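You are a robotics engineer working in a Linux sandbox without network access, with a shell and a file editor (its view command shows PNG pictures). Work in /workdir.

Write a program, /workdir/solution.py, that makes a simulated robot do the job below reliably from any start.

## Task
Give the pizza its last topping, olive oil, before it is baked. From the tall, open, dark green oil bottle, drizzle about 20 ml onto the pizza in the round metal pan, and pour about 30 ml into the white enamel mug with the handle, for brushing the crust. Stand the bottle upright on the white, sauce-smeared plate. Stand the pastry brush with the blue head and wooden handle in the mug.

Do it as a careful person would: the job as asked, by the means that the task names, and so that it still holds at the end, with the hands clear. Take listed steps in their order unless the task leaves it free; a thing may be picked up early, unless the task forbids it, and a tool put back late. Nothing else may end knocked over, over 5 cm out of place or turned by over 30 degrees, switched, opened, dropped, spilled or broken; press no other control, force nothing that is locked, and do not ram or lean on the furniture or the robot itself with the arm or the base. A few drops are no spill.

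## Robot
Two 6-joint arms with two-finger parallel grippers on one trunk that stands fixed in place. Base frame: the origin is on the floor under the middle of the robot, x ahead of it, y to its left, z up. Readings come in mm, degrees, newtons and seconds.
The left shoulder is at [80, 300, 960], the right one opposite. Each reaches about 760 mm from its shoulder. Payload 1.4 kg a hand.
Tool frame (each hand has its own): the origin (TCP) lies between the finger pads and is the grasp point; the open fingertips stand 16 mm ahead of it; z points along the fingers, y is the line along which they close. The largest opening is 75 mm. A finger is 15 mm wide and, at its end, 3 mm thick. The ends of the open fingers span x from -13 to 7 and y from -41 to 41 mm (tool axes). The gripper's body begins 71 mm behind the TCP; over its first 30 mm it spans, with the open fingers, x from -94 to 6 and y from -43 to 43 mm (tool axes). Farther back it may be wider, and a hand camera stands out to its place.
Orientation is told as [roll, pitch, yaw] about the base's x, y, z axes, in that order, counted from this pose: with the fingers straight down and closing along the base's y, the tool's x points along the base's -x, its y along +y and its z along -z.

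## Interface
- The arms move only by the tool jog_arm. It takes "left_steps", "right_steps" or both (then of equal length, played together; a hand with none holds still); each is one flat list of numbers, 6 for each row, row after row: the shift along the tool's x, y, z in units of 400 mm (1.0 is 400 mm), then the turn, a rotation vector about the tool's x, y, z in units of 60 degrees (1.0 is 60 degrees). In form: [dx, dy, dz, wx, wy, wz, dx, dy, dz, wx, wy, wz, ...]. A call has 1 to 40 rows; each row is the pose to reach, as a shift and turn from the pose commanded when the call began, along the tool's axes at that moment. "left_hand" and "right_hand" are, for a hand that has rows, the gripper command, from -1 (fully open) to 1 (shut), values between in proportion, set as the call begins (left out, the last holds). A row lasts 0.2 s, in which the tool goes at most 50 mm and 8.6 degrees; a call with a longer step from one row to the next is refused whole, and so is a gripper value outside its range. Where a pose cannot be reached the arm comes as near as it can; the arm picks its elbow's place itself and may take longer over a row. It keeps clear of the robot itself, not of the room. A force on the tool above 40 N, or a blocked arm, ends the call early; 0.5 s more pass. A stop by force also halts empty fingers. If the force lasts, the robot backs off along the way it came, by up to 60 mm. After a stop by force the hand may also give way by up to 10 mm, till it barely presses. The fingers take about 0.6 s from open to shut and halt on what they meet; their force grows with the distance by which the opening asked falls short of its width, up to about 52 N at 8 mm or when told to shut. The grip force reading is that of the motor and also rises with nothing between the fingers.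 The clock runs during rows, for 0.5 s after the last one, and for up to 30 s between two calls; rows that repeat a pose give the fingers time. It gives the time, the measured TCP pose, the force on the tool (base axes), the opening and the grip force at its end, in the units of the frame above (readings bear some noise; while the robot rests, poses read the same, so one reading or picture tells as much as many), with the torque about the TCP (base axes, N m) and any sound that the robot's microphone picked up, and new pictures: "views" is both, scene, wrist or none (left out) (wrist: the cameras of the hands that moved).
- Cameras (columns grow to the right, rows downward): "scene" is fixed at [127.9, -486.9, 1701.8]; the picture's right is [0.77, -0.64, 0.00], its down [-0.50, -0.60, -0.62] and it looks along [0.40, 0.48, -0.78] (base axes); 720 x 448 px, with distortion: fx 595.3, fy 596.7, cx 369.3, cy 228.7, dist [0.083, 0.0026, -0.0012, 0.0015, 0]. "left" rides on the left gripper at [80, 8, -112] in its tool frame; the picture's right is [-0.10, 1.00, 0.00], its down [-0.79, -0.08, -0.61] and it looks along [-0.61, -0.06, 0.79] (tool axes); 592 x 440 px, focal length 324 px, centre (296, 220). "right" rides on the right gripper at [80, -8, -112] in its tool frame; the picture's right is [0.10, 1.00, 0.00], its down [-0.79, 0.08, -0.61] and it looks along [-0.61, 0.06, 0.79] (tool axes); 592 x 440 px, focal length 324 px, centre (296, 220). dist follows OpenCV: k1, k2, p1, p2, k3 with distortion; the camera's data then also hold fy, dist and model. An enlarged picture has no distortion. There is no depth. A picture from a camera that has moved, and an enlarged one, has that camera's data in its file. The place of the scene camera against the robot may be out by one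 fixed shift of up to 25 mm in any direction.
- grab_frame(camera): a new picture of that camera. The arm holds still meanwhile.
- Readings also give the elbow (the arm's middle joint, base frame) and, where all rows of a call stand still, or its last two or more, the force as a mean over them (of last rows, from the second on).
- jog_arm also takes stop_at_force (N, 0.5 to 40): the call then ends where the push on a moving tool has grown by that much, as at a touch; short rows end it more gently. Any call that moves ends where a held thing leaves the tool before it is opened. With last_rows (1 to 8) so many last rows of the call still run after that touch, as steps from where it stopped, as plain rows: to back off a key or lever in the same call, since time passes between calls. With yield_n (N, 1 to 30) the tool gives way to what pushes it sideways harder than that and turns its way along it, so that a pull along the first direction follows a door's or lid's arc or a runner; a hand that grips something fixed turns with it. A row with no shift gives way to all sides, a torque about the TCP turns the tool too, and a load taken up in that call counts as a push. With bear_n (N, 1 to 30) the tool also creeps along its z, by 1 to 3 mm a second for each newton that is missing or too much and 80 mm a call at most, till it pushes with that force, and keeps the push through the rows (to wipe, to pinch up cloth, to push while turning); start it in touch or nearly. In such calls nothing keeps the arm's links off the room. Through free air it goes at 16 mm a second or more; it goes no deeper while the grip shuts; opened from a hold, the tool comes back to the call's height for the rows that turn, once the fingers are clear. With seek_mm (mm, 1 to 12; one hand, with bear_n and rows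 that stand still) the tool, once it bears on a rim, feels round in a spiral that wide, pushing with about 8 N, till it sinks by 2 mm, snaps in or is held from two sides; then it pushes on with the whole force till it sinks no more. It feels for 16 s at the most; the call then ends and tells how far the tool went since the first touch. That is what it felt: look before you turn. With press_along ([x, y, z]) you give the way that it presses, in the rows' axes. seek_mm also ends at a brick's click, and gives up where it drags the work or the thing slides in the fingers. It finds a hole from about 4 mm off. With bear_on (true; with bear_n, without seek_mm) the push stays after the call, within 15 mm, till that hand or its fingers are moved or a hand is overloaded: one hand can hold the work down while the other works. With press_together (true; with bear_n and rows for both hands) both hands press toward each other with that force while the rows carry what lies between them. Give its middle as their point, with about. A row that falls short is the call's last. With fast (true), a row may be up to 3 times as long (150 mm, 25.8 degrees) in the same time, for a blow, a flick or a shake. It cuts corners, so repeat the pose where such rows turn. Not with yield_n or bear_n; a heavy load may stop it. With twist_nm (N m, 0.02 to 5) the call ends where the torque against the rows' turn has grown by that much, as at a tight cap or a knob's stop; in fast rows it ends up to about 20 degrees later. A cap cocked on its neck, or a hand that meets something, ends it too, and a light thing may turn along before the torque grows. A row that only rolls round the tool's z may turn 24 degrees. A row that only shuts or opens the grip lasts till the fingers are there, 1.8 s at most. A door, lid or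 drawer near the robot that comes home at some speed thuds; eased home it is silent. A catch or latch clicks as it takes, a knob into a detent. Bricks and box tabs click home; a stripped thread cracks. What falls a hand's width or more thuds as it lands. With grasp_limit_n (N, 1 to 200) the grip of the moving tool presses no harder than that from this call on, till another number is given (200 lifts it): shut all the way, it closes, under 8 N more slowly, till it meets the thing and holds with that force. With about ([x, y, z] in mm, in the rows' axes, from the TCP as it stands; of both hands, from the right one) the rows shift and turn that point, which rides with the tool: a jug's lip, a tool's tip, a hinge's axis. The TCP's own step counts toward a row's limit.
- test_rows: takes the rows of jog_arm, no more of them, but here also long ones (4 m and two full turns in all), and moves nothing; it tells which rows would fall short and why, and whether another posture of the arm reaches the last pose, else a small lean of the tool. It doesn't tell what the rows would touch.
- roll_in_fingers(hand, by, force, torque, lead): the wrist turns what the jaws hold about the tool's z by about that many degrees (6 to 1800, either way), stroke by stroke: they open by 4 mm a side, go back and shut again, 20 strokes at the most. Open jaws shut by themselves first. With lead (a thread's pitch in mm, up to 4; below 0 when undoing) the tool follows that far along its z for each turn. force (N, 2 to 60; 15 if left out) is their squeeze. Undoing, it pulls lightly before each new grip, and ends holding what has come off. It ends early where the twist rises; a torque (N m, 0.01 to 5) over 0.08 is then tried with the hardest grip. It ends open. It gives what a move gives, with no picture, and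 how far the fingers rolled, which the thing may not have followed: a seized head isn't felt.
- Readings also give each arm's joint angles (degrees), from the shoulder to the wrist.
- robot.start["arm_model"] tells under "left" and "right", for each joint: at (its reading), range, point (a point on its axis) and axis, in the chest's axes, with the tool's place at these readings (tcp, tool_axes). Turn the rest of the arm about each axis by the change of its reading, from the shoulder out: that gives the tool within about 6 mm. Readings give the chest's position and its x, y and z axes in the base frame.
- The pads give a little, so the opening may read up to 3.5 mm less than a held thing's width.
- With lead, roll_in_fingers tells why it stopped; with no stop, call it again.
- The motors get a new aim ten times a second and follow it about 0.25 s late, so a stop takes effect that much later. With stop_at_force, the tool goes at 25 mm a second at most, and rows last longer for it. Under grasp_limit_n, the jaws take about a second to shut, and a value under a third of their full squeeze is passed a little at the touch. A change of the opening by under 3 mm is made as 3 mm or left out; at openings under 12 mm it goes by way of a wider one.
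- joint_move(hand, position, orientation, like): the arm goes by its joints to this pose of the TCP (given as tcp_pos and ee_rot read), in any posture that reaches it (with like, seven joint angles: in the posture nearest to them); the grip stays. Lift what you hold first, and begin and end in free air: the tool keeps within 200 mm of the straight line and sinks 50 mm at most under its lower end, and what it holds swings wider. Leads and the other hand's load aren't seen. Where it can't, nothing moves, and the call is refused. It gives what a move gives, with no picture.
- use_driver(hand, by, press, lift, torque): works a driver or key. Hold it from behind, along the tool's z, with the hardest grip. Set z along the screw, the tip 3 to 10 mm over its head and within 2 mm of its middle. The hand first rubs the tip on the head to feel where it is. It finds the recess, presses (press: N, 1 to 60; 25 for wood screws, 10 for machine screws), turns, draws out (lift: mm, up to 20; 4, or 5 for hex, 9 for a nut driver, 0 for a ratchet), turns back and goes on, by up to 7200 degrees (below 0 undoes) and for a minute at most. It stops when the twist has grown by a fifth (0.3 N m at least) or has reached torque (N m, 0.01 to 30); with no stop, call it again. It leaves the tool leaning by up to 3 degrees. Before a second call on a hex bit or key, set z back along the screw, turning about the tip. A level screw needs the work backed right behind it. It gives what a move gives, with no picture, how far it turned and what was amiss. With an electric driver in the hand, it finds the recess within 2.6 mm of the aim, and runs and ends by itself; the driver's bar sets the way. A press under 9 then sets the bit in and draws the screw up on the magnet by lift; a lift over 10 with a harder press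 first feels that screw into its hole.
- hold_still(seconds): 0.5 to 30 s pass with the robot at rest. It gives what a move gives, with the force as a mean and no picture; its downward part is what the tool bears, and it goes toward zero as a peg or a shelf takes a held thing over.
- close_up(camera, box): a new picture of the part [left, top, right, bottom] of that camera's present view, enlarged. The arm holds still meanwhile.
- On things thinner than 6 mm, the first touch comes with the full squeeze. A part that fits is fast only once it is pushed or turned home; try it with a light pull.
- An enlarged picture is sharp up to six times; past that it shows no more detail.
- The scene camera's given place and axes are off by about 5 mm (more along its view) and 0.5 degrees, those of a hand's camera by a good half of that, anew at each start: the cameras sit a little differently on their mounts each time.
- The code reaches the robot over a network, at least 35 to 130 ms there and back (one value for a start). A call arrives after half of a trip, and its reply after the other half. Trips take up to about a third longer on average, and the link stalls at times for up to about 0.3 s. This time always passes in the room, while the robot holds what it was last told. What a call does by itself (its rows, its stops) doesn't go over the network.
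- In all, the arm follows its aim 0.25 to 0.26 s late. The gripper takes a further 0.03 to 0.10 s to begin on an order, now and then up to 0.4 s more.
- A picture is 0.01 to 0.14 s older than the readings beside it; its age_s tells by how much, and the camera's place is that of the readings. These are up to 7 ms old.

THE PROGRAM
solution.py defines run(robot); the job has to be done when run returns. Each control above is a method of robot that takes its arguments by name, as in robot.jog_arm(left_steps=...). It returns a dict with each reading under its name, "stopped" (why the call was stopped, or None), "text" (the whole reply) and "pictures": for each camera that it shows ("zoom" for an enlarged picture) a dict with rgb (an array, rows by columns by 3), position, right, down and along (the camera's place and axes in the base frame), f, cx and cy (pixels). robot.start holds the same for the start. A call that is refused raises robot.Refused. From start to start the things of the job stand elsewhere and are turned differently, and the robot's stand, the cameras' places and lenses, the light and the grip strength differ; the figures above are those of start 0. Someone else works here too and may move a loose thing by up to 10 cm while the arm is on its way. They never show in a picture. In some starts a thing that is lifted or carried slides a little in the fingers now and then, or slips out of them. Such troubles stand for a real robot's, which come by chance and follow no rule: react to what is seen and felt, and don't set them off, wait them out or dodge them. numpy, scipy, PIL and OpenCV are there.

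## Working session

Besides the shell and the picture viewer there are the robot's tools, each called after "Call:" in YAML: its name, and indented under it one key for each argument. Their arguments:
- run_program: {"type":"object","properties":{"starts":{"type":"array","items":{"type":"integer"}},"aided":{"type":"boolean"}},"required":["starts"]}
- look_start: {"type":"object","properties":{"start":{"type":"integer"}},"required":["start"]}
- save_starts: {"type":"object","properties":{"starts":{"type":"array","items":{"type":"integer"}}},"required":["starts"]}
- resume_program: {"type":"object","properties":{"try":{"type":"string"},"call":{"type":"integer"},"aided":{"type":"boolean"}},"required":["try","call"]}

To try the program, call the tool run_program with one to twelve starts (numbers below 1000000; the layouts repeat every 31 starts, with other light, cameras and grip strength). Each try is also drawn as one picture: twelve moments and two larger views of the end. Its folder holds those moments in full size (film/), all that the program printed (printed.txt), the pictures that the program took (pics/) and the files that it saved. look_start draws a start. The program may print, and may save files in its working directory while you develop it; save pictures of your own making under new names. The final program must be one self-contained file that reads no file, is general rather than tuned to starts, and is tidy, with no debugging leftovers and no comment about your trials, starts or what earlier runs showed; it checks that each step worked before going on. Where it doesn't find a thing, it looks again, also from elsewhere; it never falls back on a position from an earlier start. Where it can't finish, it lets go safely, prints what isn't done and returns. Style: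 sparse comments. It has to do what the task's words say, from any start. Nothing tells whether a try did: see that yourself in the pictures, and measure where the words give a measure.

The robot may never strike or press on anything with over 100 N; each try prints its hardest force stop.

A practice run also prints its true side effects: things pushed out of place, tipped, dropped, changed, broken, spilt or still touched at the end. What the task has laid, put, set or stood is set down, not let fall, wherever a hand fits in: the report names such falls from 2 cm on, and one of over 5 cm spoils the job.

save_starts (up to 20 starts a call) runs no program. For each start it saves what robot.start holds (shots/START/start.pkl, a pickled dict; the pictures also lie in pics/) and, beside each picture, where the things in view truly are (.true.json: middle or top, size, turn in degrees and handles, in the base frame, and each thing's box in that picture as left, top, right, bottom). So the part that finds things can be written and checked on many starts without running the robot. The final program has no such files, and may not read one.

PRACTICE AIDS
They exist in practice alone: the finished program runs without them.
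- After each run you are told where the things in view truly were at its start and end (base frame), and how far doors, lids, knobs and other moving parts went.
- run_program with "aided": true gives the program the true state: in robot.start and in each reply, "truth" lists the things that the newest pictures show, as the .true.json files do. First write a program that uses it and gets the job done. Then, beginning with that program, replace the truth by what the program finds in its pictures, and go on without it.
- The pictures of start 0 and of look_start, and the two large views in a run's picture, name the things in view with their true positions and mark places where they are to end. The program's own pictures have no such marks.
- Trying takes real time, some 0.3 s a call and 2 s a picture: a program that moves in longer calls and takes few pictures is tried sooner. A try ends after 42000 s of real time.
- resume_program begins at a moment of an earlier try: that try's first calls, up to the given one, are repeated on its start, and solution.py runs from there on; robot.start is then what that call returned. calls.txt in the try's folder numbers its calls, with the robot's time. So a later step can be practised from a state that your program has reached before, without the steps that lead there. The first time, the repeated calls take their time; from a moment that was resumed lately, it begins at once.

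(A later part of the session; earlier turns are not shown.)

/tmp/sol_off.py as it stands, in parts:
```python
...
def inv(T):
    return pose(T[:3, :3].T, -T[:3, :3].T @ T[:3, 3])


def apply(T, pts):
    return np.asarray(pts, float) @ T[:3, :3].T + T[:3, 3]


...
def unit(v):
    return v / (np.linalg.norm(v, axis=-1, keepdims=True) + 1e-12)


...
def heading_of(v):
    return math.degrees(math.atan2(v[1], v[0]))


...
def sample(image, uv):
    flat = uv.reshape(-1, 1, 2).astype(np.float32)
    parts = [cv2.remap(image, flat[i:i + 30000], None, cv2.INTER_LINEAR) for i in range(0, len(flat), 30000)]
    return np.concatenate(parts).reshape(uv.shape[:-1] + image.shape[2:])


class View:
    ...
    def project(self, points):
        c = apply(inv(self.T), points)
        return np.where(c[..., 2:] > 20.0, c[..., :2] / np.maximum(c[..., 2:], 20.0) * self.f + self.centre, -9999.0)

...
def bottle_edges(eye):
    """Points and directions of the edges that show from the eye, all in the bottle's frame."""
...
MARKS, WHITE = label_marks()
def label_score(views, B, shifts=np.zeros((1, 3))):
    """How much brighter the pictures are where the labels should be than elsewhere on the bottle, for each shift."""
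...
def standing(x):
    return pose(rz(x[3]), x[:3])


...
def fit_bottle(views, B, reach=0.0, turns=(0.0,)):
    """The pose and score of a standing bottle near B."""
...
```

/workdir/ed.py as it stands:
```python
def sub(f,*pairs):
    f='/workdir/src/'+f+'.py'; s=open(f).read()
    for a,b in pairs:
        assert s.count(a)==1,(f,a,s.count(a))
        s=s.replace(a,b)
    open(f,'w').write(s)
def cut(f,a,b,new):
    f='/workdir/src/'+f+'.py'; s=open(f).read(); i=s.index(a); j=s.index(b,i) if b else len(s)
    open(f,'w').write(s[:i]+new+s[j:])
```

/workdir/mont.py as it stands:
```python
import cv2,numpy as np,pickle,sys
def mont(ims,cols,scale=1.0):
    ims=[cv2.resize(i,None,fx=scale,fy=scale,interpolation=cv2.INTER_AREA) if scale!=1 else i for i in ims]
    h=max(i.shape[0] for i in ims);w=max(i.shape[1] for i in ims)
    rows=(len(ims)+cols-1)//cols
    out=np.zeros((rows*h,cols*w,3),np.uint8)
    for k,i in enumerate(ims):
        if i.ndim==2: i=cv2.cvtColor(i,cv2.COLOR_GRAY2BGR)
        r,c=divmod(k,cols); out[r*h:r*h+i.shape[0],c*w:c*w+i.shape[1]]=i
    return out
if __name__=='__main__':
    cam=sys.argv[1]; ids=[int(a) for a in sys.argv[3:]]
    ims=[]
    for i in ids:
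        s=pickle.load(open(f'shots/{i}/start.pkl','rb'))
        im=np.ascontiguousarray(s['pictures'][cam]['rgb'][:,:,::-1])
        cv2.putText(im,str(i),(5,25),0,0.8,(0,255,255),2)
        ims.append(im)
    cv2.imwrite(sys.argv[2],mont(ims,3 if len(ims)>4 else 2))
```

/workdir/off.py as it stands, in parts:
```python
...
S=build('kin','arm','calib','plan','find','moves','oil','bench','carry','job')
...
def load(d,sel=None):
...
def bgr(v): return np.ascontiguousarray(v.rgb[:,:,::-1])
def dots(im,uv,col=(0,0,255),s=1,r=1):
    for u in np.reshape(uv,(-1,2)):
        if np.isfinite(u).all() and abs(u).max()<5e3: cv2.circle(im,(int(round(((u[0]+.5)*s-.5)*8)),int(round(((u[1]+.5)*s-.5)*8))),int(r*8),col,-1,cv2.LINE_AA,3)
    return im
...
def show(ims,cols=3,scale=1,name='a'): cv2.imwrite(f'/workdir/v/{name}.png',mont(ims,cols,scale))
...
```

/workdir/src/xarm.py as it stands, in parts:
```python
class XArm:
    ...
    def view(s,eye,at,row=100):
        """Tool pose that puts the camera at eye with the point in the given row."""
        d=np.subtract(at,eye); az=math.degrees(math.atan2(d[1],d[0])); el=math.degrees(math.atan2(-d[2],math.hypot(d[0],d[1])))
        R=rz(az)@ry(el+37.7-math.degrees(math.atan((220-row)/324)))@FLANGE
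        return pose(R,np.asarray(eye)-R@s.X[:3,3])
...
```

```bash
cd /workdir; python - <<'E'
from ed import sub,cut
sub('find',("""        tone, free = np.moveaxis(sample(view.fields["white"], view.project(apply(B, MARKS[front]) + shifts[:, None])), -1, 0)
        white = WHITE[front] - (free @ WHITE[front] / (free.sum(1) + 1e-6))[:, None]
""","""        tone, free = np.moveaxis(sample(view.fields["white"], view.project(apply(B, MARKS) + shifts[:, None])), -1, 0)
        free = free * front
        white = WHITE - (free @ WHITE / (free.sum(1) + 1e-6))[:, None]
"""))
sub('job',("except (Failure, robot.Refused) as trouble","except (Failure, robot.Refused, ValueError, cv2.error) as trouble"))
E
export OMP_NUM_THREADS=1; (timeout 570 python t82.py runs/021_start47 runs/021_start54 runs/021_start56 > /tmp/a.txt 2>&1 & timeout 570 python t82.py runs/021_start48 runs/021_start58 runs/021_start59 > /tmp/b.txt 2>&1; wait); cat /tmp/a.txt /tmp/b.txt
```

```text
47 | 17 | survey |   11     0 s0.51 l 0.20 t60 |   11     0 s0.51 l 0.20 t55 |   11     0 s0.51 l 0.20 t42
47 | 38 | still_ |   10    -3 s0.48 l 0.17 t18 |   10    -3 s0.48 l 0.17 t14 |   10    -3 s0.48 l 0.17 t11
47 | 44 | locate |    5   139 s0.46 l 0.00 t25 |    5     2 s0.45 l 0.30 t29 |    5     2 s0.45 l 0.30 t15
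47 | 72 | locate |   13  -173 s0.31 l 0.07 t14 |   24   176 s0.31 l 0.14 t19 |   24   176 s0.31 l 0.14 t15
47 | 73 | locate |    8     1 s0.44 l 0.23 t13 |    8     2 s0.44 l 0.24 t15 |    8     2 s0.44 l 0.24 t12
47 | 95 | still_ |   11    -2 s0.50 l 0.16 t15 |   11    -3 s0.50 l 0.16 t11 |   11    -3 s0.50 l 0.16 t10
47 | 140 | locate |    9     0 s0.48 l 0.27 t12 |    9     0 s0.48 l 0.27 t12 |   10     0 s0.48 l 0.27 t16
47 | 166 | locate |   27   100 s0.40 l-0.18 t17 |   26     2 s0.48 l 0.30 t15 |   26     2 s0.48 l 0.30 t11
47 | 167 | locate |   14     0 s0.41 l 0.20 t9 |   14     0 s0.41 l 0.20 t10 |   14     0 s0.41 l 0.20 t6
54 | 17 | survey |    4     2 s0.48 l 0.06 t16 |    4     2 s0.48 l 0.06 t15 |    4     2 s0.48 l 0.06 t15
48 | 17 | survey |    9    -1 s0.51 l 0.05 t59 |    9    -1 s0.51 l 0.05 t63 |    9    -1 s0.51 l 0.05 t47
48 | 44 | still_ |   10    -1 s0.43 l 0.03 t22 |   10    -0 s0.43 l 0.03 t22 |   10    -0 s0.43 l 0.03 t20
48 | 73 | still_ |    8    85 s0.41 l-0.05 t18 |    9    -5 s0.41 l 0.05 t12 |    9    -5 s0.41 l 0.05 t12
48 | 79 | locate |   12  -116 s0.39 l 0.01 t15 |   12  -116 s0.39 l 0.01 t16 |   12  -116 s0.38 l 0.01 t15
48 | 107 | locate |    9    -2 s0.26 l 0.10 t6 |    9    -2 s0.26 l 0.10 t5 |    9    -2 s0.26 l 0.10 t8
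48 | 108 | locate |   10    -1 s0.47 l 0.09 t16 |   10    -1 s0.47 l 0.09 t13 |   10    -1 s0.47 l 0.09 t13
48 | 109 | locate |    9    -0 s0.45 l 0.09 t10 |    9    -0 s0.45 l 0.09 t12 |    8    -0 s0.45 l 0.09 t13
48 | 110 | locate |   12     1 s0.43 l 0.11 t8 |   13     1 s0.43 l 0.11 t10 |   12     1 s0.43 l 0.11 t11
48 | 118 | locate |    9   -10 s0.40 l 0.03 t13 |    9   -10 s0.40 l 0.03 t13 |    9   -10 s0.40 l 0.03 t11
48 | 135 | locate |   17     1 s0.48 l 0.09 t12 |   17     2 s0.48 l 0.09 t7 |   17     2 s0.48 l 0.09 t7
58 | 17 | survey |    5    -1 s0.52 l 0.14 t15 |    5    -1 s0.52 l 0.14 t14 |    5    -1 s0.52 l 0.14 t16
```

```bash
cd /workdir; cat > t83.py <<'E'
from off import *
rec,A,V=load('runs/021_start48',lambda k,e:k in(78,79,117,118))
ims=[]
for vs,x in (([V[78],V[79]],[538,-240,738.4,82]),([V[117],V[118]],[540,-225,738.4,79])):
    B,s=S.fit_bottle(vs,S.standing(x),12,(-8,0,8)); print(B[:3,3],S.heading_of(B[:,0]),s,S.label_score(vs,B))
    for v in vs:
        C,s1=S.fit_bottle([v],B,12,(0,)); print('  single',C[:3,3],S.heading_of(C[:,0]),s1,'%.2f %.2f'%(S.label_score([v],B)[0],S.label_score([v],C)[0]))
        front=(S.unit(S.MARKS**3*[1,1,0])*S.unit(S.apply(S.inv(B),v.T[:3,3])-S.MARKS)).sum(1)>.25
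        im=cv2.resize(bgr(v),None,fx=3,fy=3,interpolation=cv2.INTER_CUBIC)
        dots(im,v.project(S.apply(B,S.MARKS[front&(S.WHITE>0)])),(0,0,255),3,2); dots(im,v.project(S.apply(B,S.MARKS[front&(S.WHITE==0)])),(255,255,0),3,2)
        dots(im,v.project(S.apply(B,S.bottle_edges(S.apply(S.inv(B),v.T[:3,3]))[0])),(0,255,255),3,1)
        x,y=(v.project(S.apply(B,[0,0,120]))*3).astype(int); im=cv2.copyMakeBorder(im,300,300,300,300,0)[y:y+600,x+100:x+500]; ims.append(im)
show(ims,4)
E
python t83.py
```

```text
[ 537.7 -240.5  738.6] 64.0 0.3434638802347674 [0.]
  single [ 541.7 -235.   737.9] 81.0 0.42715446689687525 0.01 -0.02
  single [ 537.6 -240.7  737.9] 81.0 0.4192642240582386 0.02 0.05
[ 540.9 -224.8  738.4] 69.0 0.40462974743351826 [0.]
  single [ 542.4 -219.2  738.1] 72.75 0.41914178785903494 0.01 -0.02
  single [ 539.3 -223.8  737.6] 78.5 0.42811530239656104 0.04 0.02
```

View /workdir/v/a.png

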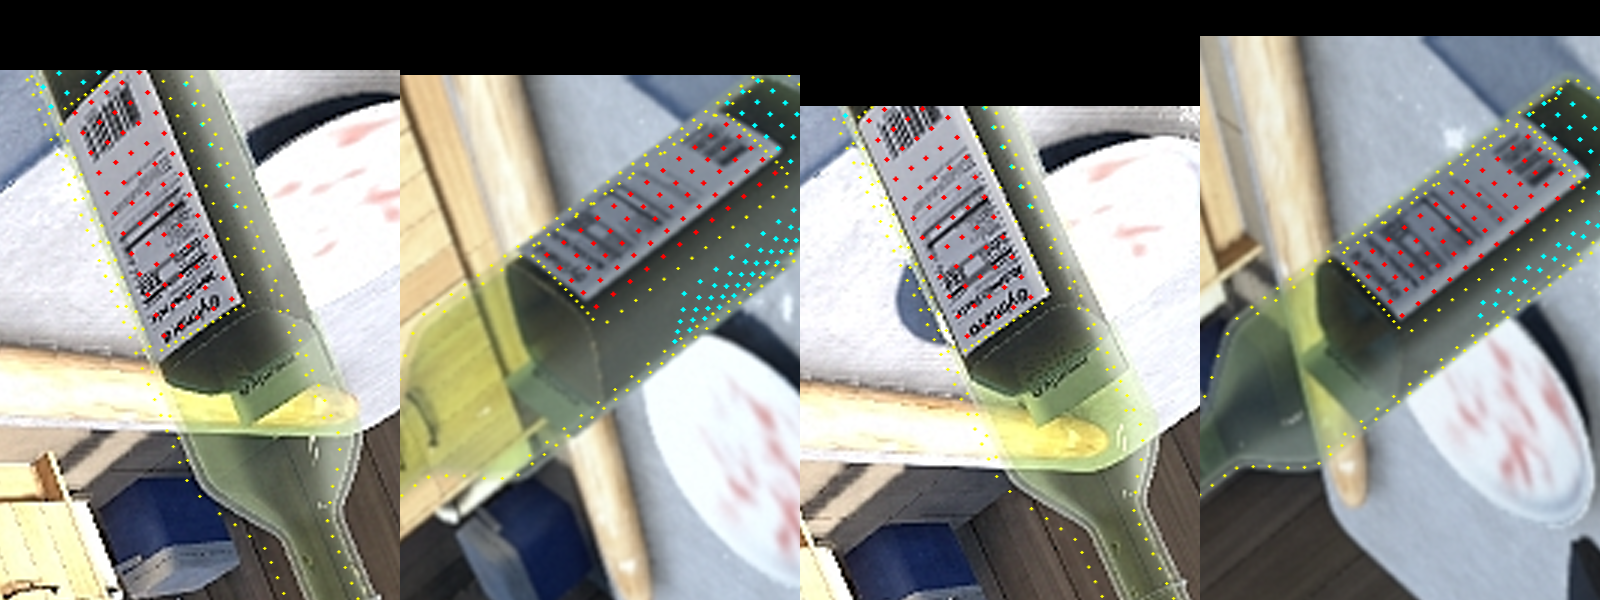

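```bash
cd /workdir; ls; ls src; wc -l src/*.py; cat dv.sh
```

```text
all27.sh
ba.py
dev.py
dv.sh
ed.py
gv.py
lg.sh
lst.py
mk.sh
mm.py
mont.py
off.py
pics
runs
shots
solution.py
src
src_bak1
src_bak2
src_bak3
start0
t0.py
t1.py
t10.py
t11.py
t12.py
t13.py
t14.py
t15.py
t16.py
t17.py
t18.py
t19.py
t2.py
t20.py
t21.py
t22.py
t23.py
t24.py
t25.py
t26.py
t27.py
t28.py
t29.py
t3.py
t30.py
t31.py
t32.py
t33.py
t34.py
t35.py
t36.py
t37.py
t38.py
t39.py
t4.py
t40.py
t41.py
t42.py
t43.py
t44.py
t45.py
t46.py
t47.py
t48.py
t49.py
t5.py
t50.py
t51.py
t52.py
t53.py
t54.py
t55.py
t56.py
t57.py
t58.py
t59.py
t6.py
t60.py
t61.py
t62.py
t63.py
t64.py
t65.py
t66.py
t67.py
t68.py
t69.py
t7.py
t70.py
t71.py
t72.py
t73.py
t74.py
t75.py
t76.py
t77.py
t78.py
t79.py
t8.py
t80.py
t81.py
t82.py
t83.py
t9.py
v
arm.py
bench.py
calib.py
carry.py
dbg.py
find.py
job.py
kin.py
moves.py
oil.py
plan.py
x1.py
x10.py
x2.py
x3.py
x4.py
x5.py
x6.py
x7.py
x8.py
x9.py
xarm.py
xlib.py
xplan.py
   231 src/arm.py
   187 src/bench.py
   131 src/calib.py
   202 src/carry.py
    39 src/dbg.py
   350 src/find.py
   274 src/job.py
   151 src/kin.py
   202 src/moves.py
    91 src/oil.py
    90 src/plan.py
    32 src/x1.py
    27 src/x10.py
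    33 src/x2.py
    35 src/x3.py
    48 src/x4.py
    74 src/x5.py
    19 src/x6.py
    23 src/x7.py
    69 src/x8.py
     2 src/x9.py
    40 src/xarm.py
    36 src/xlib.py
    20 src/xplan.py
  2406 total
#!/bin/bash
./mk.sh kin.py arm.py calib.py plan.py find.py moves.py oil.py bench.py carry.py job.py "$@"
```

```bash
cd /workdir; cat src/kin.py src/arm.py
```

```text
import contextlib
import functools
import itertools
import math

import cv2
import numpy as np
from scipy.spatial.transform import Rotation

UP = np.array([0.0, 0.0, 1.0])
SIDE = {"left": -1.0, "right": 1.0}
LIMITS = np.array([[-146, 171], [-86, 116], [19, 173], [-87, 87], [6, 174], [-117, 117]], float)
UPPER, FORE, WRIST = 264.0, (245.0, 60.0), 74.0
HAND = np.array([44.0, 0.0, 166.3])
FLANGE = np.array([[0.0, 0.0, 1.0], [0.0, 1.0, 0.0], [-1.0, 0.0, 0.0]])
DOWN = np.diag([-1.0, 1.0, -1.0])


def rx(deg):
    c, s = math.cos(math.radians(deg)), math.sin(math.radians(deg))
    return np.array([[1, 0, 0], [0, c, -s], [0, s, c]])


def ry(deg):
    c, s = math.cos(math.radians(deg)), math.sin(math.radians(deg))
    return np.array([[c, 0, s], [0, 1, 0], [-s, 0, c]])


def rz(deg):
    c, s = math.cos(math.radians(deg)), math.sin(math.radians(deg))
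    return np.array([[c, -s, 0], [s, c, 0], [0, 0, 1]])


def pose(R, p):
    T = np.eye(4)
    T[:3, :3], T[:3, 3] = R, p
    return T


def inv(T):
    return pose(T[:3, :3].T, -T[:3, :3].T @ T[:3, 3])


def apply(T, pts):
    return np.asarray(pts, float) @ T[:3, :3].T + T[:3, 3]


def shifted(by):
    return pose(np.eye(3), by)


def rotvec(R):
    return Rotation.from_matrix(R).as_rotvec(degrees=True)


def turned(vec):
    return cv2.Rodrigues(np.radians(np.asarray(vec, float)))[0]


def angle(A, B):
    return math.degrees(math.acos(min(1.0, max(-1.0, ((A[:3, :3] * B[:3, :3]).sum() - 1.0) / 2.0))))


def unit(v):
    return v / (np.linalg.norm(v, axis=-1, keepdims=True) + 1e-12)


def between(a, b, step):
    count = int(abs(b - a).max() / step) + 1
    return a + np.outer(np.arange(1, count + 1) / count, b - a)


def heading_of(v):
    return math.degrees(math.atan2(v[1], v[0]))


def shoulder_of(hand):
    return np.array([60.0, -300.0 * SIDE[hand], 960.0])


def chain(hand, q):
    """The tool's pose and the points shoulder, elbow, wrist, wrist's middle."""
    s = SIDE[hand]
    R = rz(s * q[0])
    shoulder = shoulder_of(hand) + 20.0 * R[:, 0]
    elbow = shoulder + UPPER * (R @ ry(q[1]))[:, 2]
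    wrist = elbow + R @ ry(q[1] + q[2] - 90) @ [FORE[0], 0.0, FORE[1]]
    R = R @ ry(q[1] + q[2] - 90 + q[3])
    middle = wrist + WRIST * R[:, 0]
    R = R @ rz(s * (90 - q[4])) @ rx(s * q[5]) @ FLANGE
    return pose(R, middle + R @ HAND), np.array([shoulder, elbow, wrist, middle])


def fk(hand, q):
    return chain(hand, q)[0]


def ik(hand, T):
    """Joint angles for a tool pose, and the mm by which the arm could stretch farther."""
    s = SIDE[hand]
    R = T[:3, :3]
    w = T[:3, 3] - R @ HAND - shoulder_of(hand)
    yaw = heading_of(w)
    z = rz(-yaw) @ R[:, 2]
    pitch = math.atan2(-z[2], z[0])
    if pitch < -math.pi / 2:
        pitch += 2 * math.pi
    swing = math.degrees(math.asin(min(1.0, max(-1.0, z[1]))))
    r = math.hypot(w[0], w[1]) - 20.0 - WRIST * math.cos(pitch)
    h = w[2] + WRIST * math.sin(pitch)
    fore = math.hypot(*FORE)
    d = min(max(math.hypot(r, h), 30.0), UPPER + fore - 0.01)
    lean = math.degrees(math.atan2(r, h) - math.acos((UPPER**2 + d * d - fore**2) / (2 * UPPER * d)))
    inner = math.degrees(math.acos((UPPER**2 + fore**2 - d * d) / (2 * UPPER * fore)))
    bend = 180.0 - inner + math.degrees(math.atan2(FORE[1], FORE[0]))
    pitch = math.degrees(pitch)
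    M = (rz(yaw) @ ry(pitch) @ rz(swing)).T @ R @ FLANGE.T
    roll = math.degrees(math.atan2(M[2, 1], M[1, 1]))
    q = np.array([s * yaw, lean, bend, pitch - (lean + bend - 90), 90 - s * swing, s * roll])
    return q, UPPER + fore - math.hypot(r, h)


def spare(q):
    return min((q - LIMITS[:, 0]).min(), (LIMITS[:, 1] - q).min())


def balls(hand, q, gap=75.0):
    """Spheres (x, y, z, r) that cover the arm; the first six are the fingers."""
    T, (shoulder, elbow, wrist, middle) = chain(hand, q)
    g, side = gap / 2, -8.0 * SIDE[hand]
    tool = np.array([[-3, g + 2, 8, 9], [-3, -g - 2, 8, 9], [-12, g + 8, -22, 17], [-12, -g - 8, -22, 17],
                     [-20, g + 14, -56, 26], [-20, -g - 14, -56, 26], [-72, g + 14, -76, 22], [-72, -g - 14, -76, 22],
                     [-70, 20, -94, 26], [-70, -20, -94, 26], [-18, 20, -94, 26], [-18, -20, -94, 26],
                     [-44, 0, -130, 40], [-44, 0, -170, 42], [30, side, -120, 14], [55, side, -117, 14],
                     [86, side, -120, 24]], float)
    up = np.cross(middle - wrist, rz(SIDE[hand] * q[0])[:, 1]) / WRIST
    links = [[*(middle + 50 * up), 42], [*(wrist + 40 * up + 0.5 * (middle - wrist)), 40], [*wrist, 48]]
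    links += [[*(elbow + k * (wrist - elbow)), 52] for k in (0.75, 0.5, 0.25, 0.0)]
    links += [[*(shoulder + k * (elbow - shoulder)), 45] for k in (0.25, 0.5, 0.75)]
    return np.vstack([np.c_[apply(T, tool[:, :3]), tool[:, 3]], links])


def levers(hand, q, point):
    """How far the point (base frame) rises for a turn of each joint, in m per radian."""
    s = SIDE[hand]
    T, (shoulder, elbow, wrist, middle) = chain(hand, q)
    across = rz(s * q[0])[:, 1]
    up = np.cross(middle - wrist, across) / WRIST
    axes = np.array([s * UP, across, across, across, -s * up, s * T[:3, 2]])
    on = np.array([shoulder, shoulder, elbow, wrist, middle, middle])
    return np.cross(axes, point - on)[:, 2] / 1000.0


FRICTION = np.array([0.15, 0.55, 0.5, 0.45, 0.4, 0.3])
STIFFNESS = np.array([80.0, 80.0, 80.0, 13.0, 14.0, 14.0])
FLEX = np.array([0.0, 0.09, 0.06, 0.5, 0.5, 0.5])
EMPTY, NOTHING = 5.0, np.zeros((0, 4))
FOCAL, WIDTH, HEIGHT = 324.4, 592, 440
FINGERS = np.array([[45, 340], [190, 160], [228, 160], [228, 300], [365, 300], [365, 160], [400, 160],
                    [560, 320], [592, 440], [0, 440]], float)
# The corners of a finger in the tool's frame, with y counted from its pad.
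FINGER = np.array([[x, y, z] for z, low, high, thick in ((19, -10, 4, 4), (0, -17, 8, 8), (-71, -75, 8, 24))
                   for x in (low, high) for y in (0, thick)], float)


class Failure(Exception):
    pass


def sample(image, uv):
    flat = uv.reshape(-1, 1, 2).astype(np.float32)
    parts = [cv2.remap(image, flat[i:i + 30000], None, cv2.INTER_LINEAR) for i in range(0, len(flat), 30000)]
    return np.concatenate(parts).reshape(uv.shape[:-1] + image.shape[2:])


class View:
    """A hand camera's picture with its corrected pose T."""

    def __init__(self, arm, picture):
        self.arm, self.q = arm, arm.read.copy()
        self.rgb, self.f = np.asarray(picture["rgb"]), float(picture["f"])
        self.centre = np.array([picture["cx"], picture["cy"]], float) - 0.5
        u, _, v = np.linalg.svd(np.array([picture["right"], picture["down"], picture["along"]], float).T)
        self.told = pose(u @ v, picture["position"])
        self.T = arm.camera(self.q, self.told, arm.error)
        self.log = np.log(self.rgb.astype(np.float32) + 12.0)
        self.fields, self.free = {}, np.zeros(self.rgb.shape[:2], np.float32)
        self.free[3:-3, 3:-3] = 1.0
        outline = (FINGERS - [WIDTH / 2, HEIGHT / 2]) * self.f / FOCAL + self.centre
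        cv2.fillPoly(self.free, [outline.astype(np.int32)], 0.0)

    def project(self, points):
        c = apply(inv(self.T), points)
        return np.where(c[..., 2:] > 20.0, c[..., :2] / np.maximum(c[..., 2:], 20.0) * self.f + self.centre, -9999.0)

    def hide(self, spheres, depth):
        """Leave out what spheres nearer than this depth cover."""
        for uv, z, r in zip(self.project(spheres[:, :3]), apply(inv(self.T), spheres[:, :3])[:, 2], spheres[:, 3]):
            if 60.0 < z < depth and abs(uv).max() < 5000.0:
                cv2.circle(self.free, (int(uv[0]), int(uv[1])), int(r * self.f / z), 0.0, -1)

    def hide_finger(self, T, gap):
        """Leave out the nearer finger of a hand at the pose T."""
        corners = (FINGER + [0.0, gap / 2.0, 0.0]) * [1.0, np.sign(apply(inv(T), self.T[:3, 3])[1]), 1.0]
        cv2.fillConvexPoly(self.free, cv2.convexHull(self.project(apply(T, corners)).astype(np.int32)), 0.0)


class Arm:
    """Moves one soft arm along true joint angles, making up for offsets, friction and load."""

    def __init__(self, robot, hand):
        self.robot, self.hand = robot, hand
        self.take(robot.start)
        self.sent, self.ordered = self.told, self.read.copy()
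        # Six joint offsets, the camera's turn and shift on its mount, the shift of the arm's base.
        self.error = np.zeros(15)
        self.weight, self.centre, self.held, self.width = 0.0, np.zeros(3), NOTHING, 0.0
        self.lead, self.trim, self.barred = np.zeros(6), np.zeros(6), []
        self.aim = self.joints()
        self.mount = inv(self.told) @ View(self, robot.start["pictures"][hand]).told

    def take(self, reply):
        get = lambda name: np.array(reply[f"{self.hand}_{name}"], float)
        self.told = pose(Rotation.from_euler("xyz", get("ee_rot"), degrees=True).as_matrix() @ DOWN, get("tcp_pos"))
        self.read, self.gap, self.clock = np.delete(get("joint angles"), 2), float(get("finger_gap")), reply["clock"]

    def hold(self, inside, shape, weight, centre):
        self.weight, self.centre = weight, apply(inside, centre * UP)
        self.held = np.c_[apply(inside, shape[:, :3]), shape[:, 3]]

    def unload(self):
        self.weight, self.held, self.width = 0.0, NOTHING, 0.0

    def weigh(self):
        """Take the load from how far the joints sag."""
        give = levers(self.hand, self.aim, apply(fk(self.hand, self.aim), self.centre)) / STIFFNESS
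        self.weight = max(0.0, float(np.radians(self.ordered - self.lead - self.read) @ give / (give @ give)))
        self.trim = np.zeros(6)

    def burden(self, q):
        """Torques with which the load pulls at the joints."""
        if not self.weight:
            return np.zeros(6)
        return -self.weight * levers(self.hand, q, apply(fk(self.hand, q), self.centre))

    def offsets(self, q, error):
        own = -9.0 * levers(self.hand, q, apply(fk(self.hand, q), [-44.0, 0.0, -120.0]))
        return error[:6] + FLEX * own

    def correction(self, q, error):
        return shifted(error[12:]) @ fk(self.hand, q + self.offsets(q, error)) @ inv(fk(self.hand, q))

    def camera(self, q, told, error):
        return self.correction(q, error) @ told @ pose(turned(error[6:9]), error[9:12])

    def joints(self):
        return self.read + self.offsets(self.read, self.error)

    def tool(self):
        return self.correction(self.read, self.error) @ self.told

    def pose_at(self, q):
        return shifted(self.error[12:]) @ fk(self.hand, q)

    def motors(self, q):
        return q - self.offsets(q, self.error) - np.degrees(self.burden(q) / STIFFNESS)

    def solve(self, T):
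        """True joint angles for a tool pose, and the degrees that the motors have to spare."""
        q, stretch = ik(self.hand, shifted(-self.error[12:]) @ T)
        room = min(spare(q - self.error[:6]), 0.6 * stretch)
        return q, min(room, spare(self.motors(q))) if room > -9.0 else room

    def spheres(self, q, gap=None):
        own = balls(self.hand, q, self.gap if gap is None else gap)
        both = np.vstack([np.c_[apply(fk(self.hand, q), self.held[:, :3]), self.held[:, 3]], own]) if len(self.held) else own
        return both + [*self.error[12:], 0.0]

    def ghost(self, q):
        """The arm where it is told to be; by that the robot judges whether its arms would meet."""
        return balls(self.hand, self.motors(q), self.gap)

    def send(self, orders, **options):
        poses = [fk(self.hand, np.clip(q, LIMITS[:, 0], LIMITS[:, 1])) for q in orders]
        steps = []
        for T in poses:
            D = inv(self.sent) @ T
            steps += [*(D[:3, 3] / 400.0), *(rotvec(D[:3, :3]) / 60.0)]
        reply = self.robot.jog_arm(**{f"{self.hand}_steps": [float(v) for v in steps]}, **options)
        self.take(reply)
        self.sent, self.ordered = poses[-1], orders[-1]
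        if reply["stopped"] or "out of reach" in reply["text"]:
            self.barred += [self.joints()] * ("would meet" in reply["text"])
            self.anchor()
            raise Failure(f"the {self.hand} arm was halted: {reply['stopped'] or 'a pose is out of reach'}")
        if self.gap < 0.6 * self.width:
            raise Failure(f"the {self.hand} hand has lost its hold")

    def relax(self):
        """Aim at where the arm is, so that it strains against nothing."""
        self.aim, self.lead, self.trim = self.joints(), np.zeros(6), np.zeros(6)

    def anchor(self):
        """Make the commanded pose known again after a stop."""
        self.relax()
        self.weight *= self.gap > EMPTY
        self.sent, self.ordered = self.told, self.read
        q = np.clip(self.motors(self.aim), LIMITS[:, 0], LIMITS[:, 1])
        T = fk(self.hand, q)
        angles = Rotation.from_matrix(T[:3, :3] @ DOWN).as_euler("xyz", degrees=True)
        with contextlib.suppress(self.robot.Refused):
            self.take(self.robot.joint_move(hand=self.hand, position=T[:3, 3].tolist(), orientation=angles.tolist(),
                                            like=np.insert(q, 2, 0.0).tolist()))
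            self.sent, self.ordered = T, q

    def follow(self, path, speed=1.0, ease=3, rest=0):
        """Go through the joint waypoints; at speed 1 a row is 30 mm or 5 degrees."""
        dense = np.array([self.aim] + [q for a, b in zip([self.aim, *path], path) for q in between(a, b, 2.0)])
        poses = [fk(self.hand, q) for q in dense]
        cost = [max(np.linalg.norm(b[:3, 3] - a[:3, 3]) / 30.0, angle(a, b) / 5.0) for a, b in zip(poses, poses[1:])]
        time = np.r_[0.0, np.cumsum(np.maximum(cost, abs(np.diff(dense, axis=0)).max(1) / 7.0 + 1e-9))] / speed
        stops = np.linspace(0.0, time[-1], int(time[-1]) + 2)[1:]
        self.play(np.array([np.interp(stops, time, column) for column in dense.T]).T, ease, rest)

    def play(self, rows, ease=2, rest=0):
        """Go through joint angles that lie a row apart, smoothed over ease rows."""
        for part in np.array_split(rows, len(rows) // (40 - ease - rest) + 1):
            orders = [self.ordered] * (ease - 1)
            for q in part:
                self.lead = np.clip(self.lead + 3.0 * (q - self.aim), -FRICTION, FRICTION)
                self.trim = self.trim * math.exp(-abs(q - self.aim).max() / 40.0)
                self.aim = q
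                orders.append(self.motors(q) + self.lead + self.trim)
            orders += [orders[-1]] * (ease - 1 + rest)
            self.send([np.mean(orders[i:i + ease], axis=0) for i in range(len(orders) - ease + 1)])

    def line(self, start, end):
        """Joint waypoints on a straight line between two tool poses, or None."""
        turn = rotvec(start[:3, :3].T @ end[:3, :3])
        count = int(max(np.linalg.norm(end[:3, 3] - start[:3, 3]) / 20.0, np.linalg.norm(turn) / 8.0)) + 1
        path = [self.solve(pose(start[:3, :3] @ turned(turn * t), start[:3, 3] * (1 - t) + end[:3, 3] * t))
                for t in np.arange(1, count + 1) / count]
        return [q for q, _ in path] if min(room for _, room in path) > -9.0 else None

    def glide(self, T, **options):
        path = self.line(self.pose_at(self.aim), T)
        if path is None:
            raise Failure(f"the {self.hand} arm cannot reach {T[:3, 3].round()}")
        self.follow(path, **options)

    def miss(self):
        return self.pose_at(self.aim)[:3, 3] - self.tool()[:3, 3]

    def settle(self, within=1.5, tries=4):
        for _ in range(tries):
            off = self.aim - self.joints()
            if np.linalg.norm(self.miss()) < within and abs(off).max() < within / 2.0:
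                break
            self.trim = np.clip(self.trim + 0.9 * off * (abs(off) > 0.08), -4.0, 4.0)
            self.follow([self.aim], ease=2)

    def sink(self, poses):
        """Go down through the poses till something bears the tool; tells whether it does."""
        for T in poses:
            before, step = self.tool()[2, 3], self.pose_at(self.aim)[2, 3] - T[2, 3]
            self.glide(T, speed=0.2, ease=2)
            if before - self.tool()[2, 3] < step / 3.0 and self.miss()[2] < -9.0:
                return True
        return False

    def open(self, width, rows=4):
        self.send([self.ordered] * rows, **{f"{self.hand}_hand": 1.0 - 2.0 * width / 75.0})

    def look(self, point=None, zoom=1.0):
        if zoom <= 1.0:
            return View(self, self.robot.grab_frame(camera=self.hand)["pictures"][self.hand])
        c = apply(inv(self.camera(self.read, self.told @ self.mount, self.error)), point)
        size = np.array([WIDTH, HEIGHT])
        half = np.round(size / 2.0 / zoom)
        middle = np.clip(np.round(c[:2] / c[2] * FOCAL + size / 2.0), half, size - half)
        box = [int(v) for v in (*(middle - half), *(middle + half))]
        return View(self, self.robot.close_up(camera=self.hand, box=box)["pictures"]["zoom"])
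```

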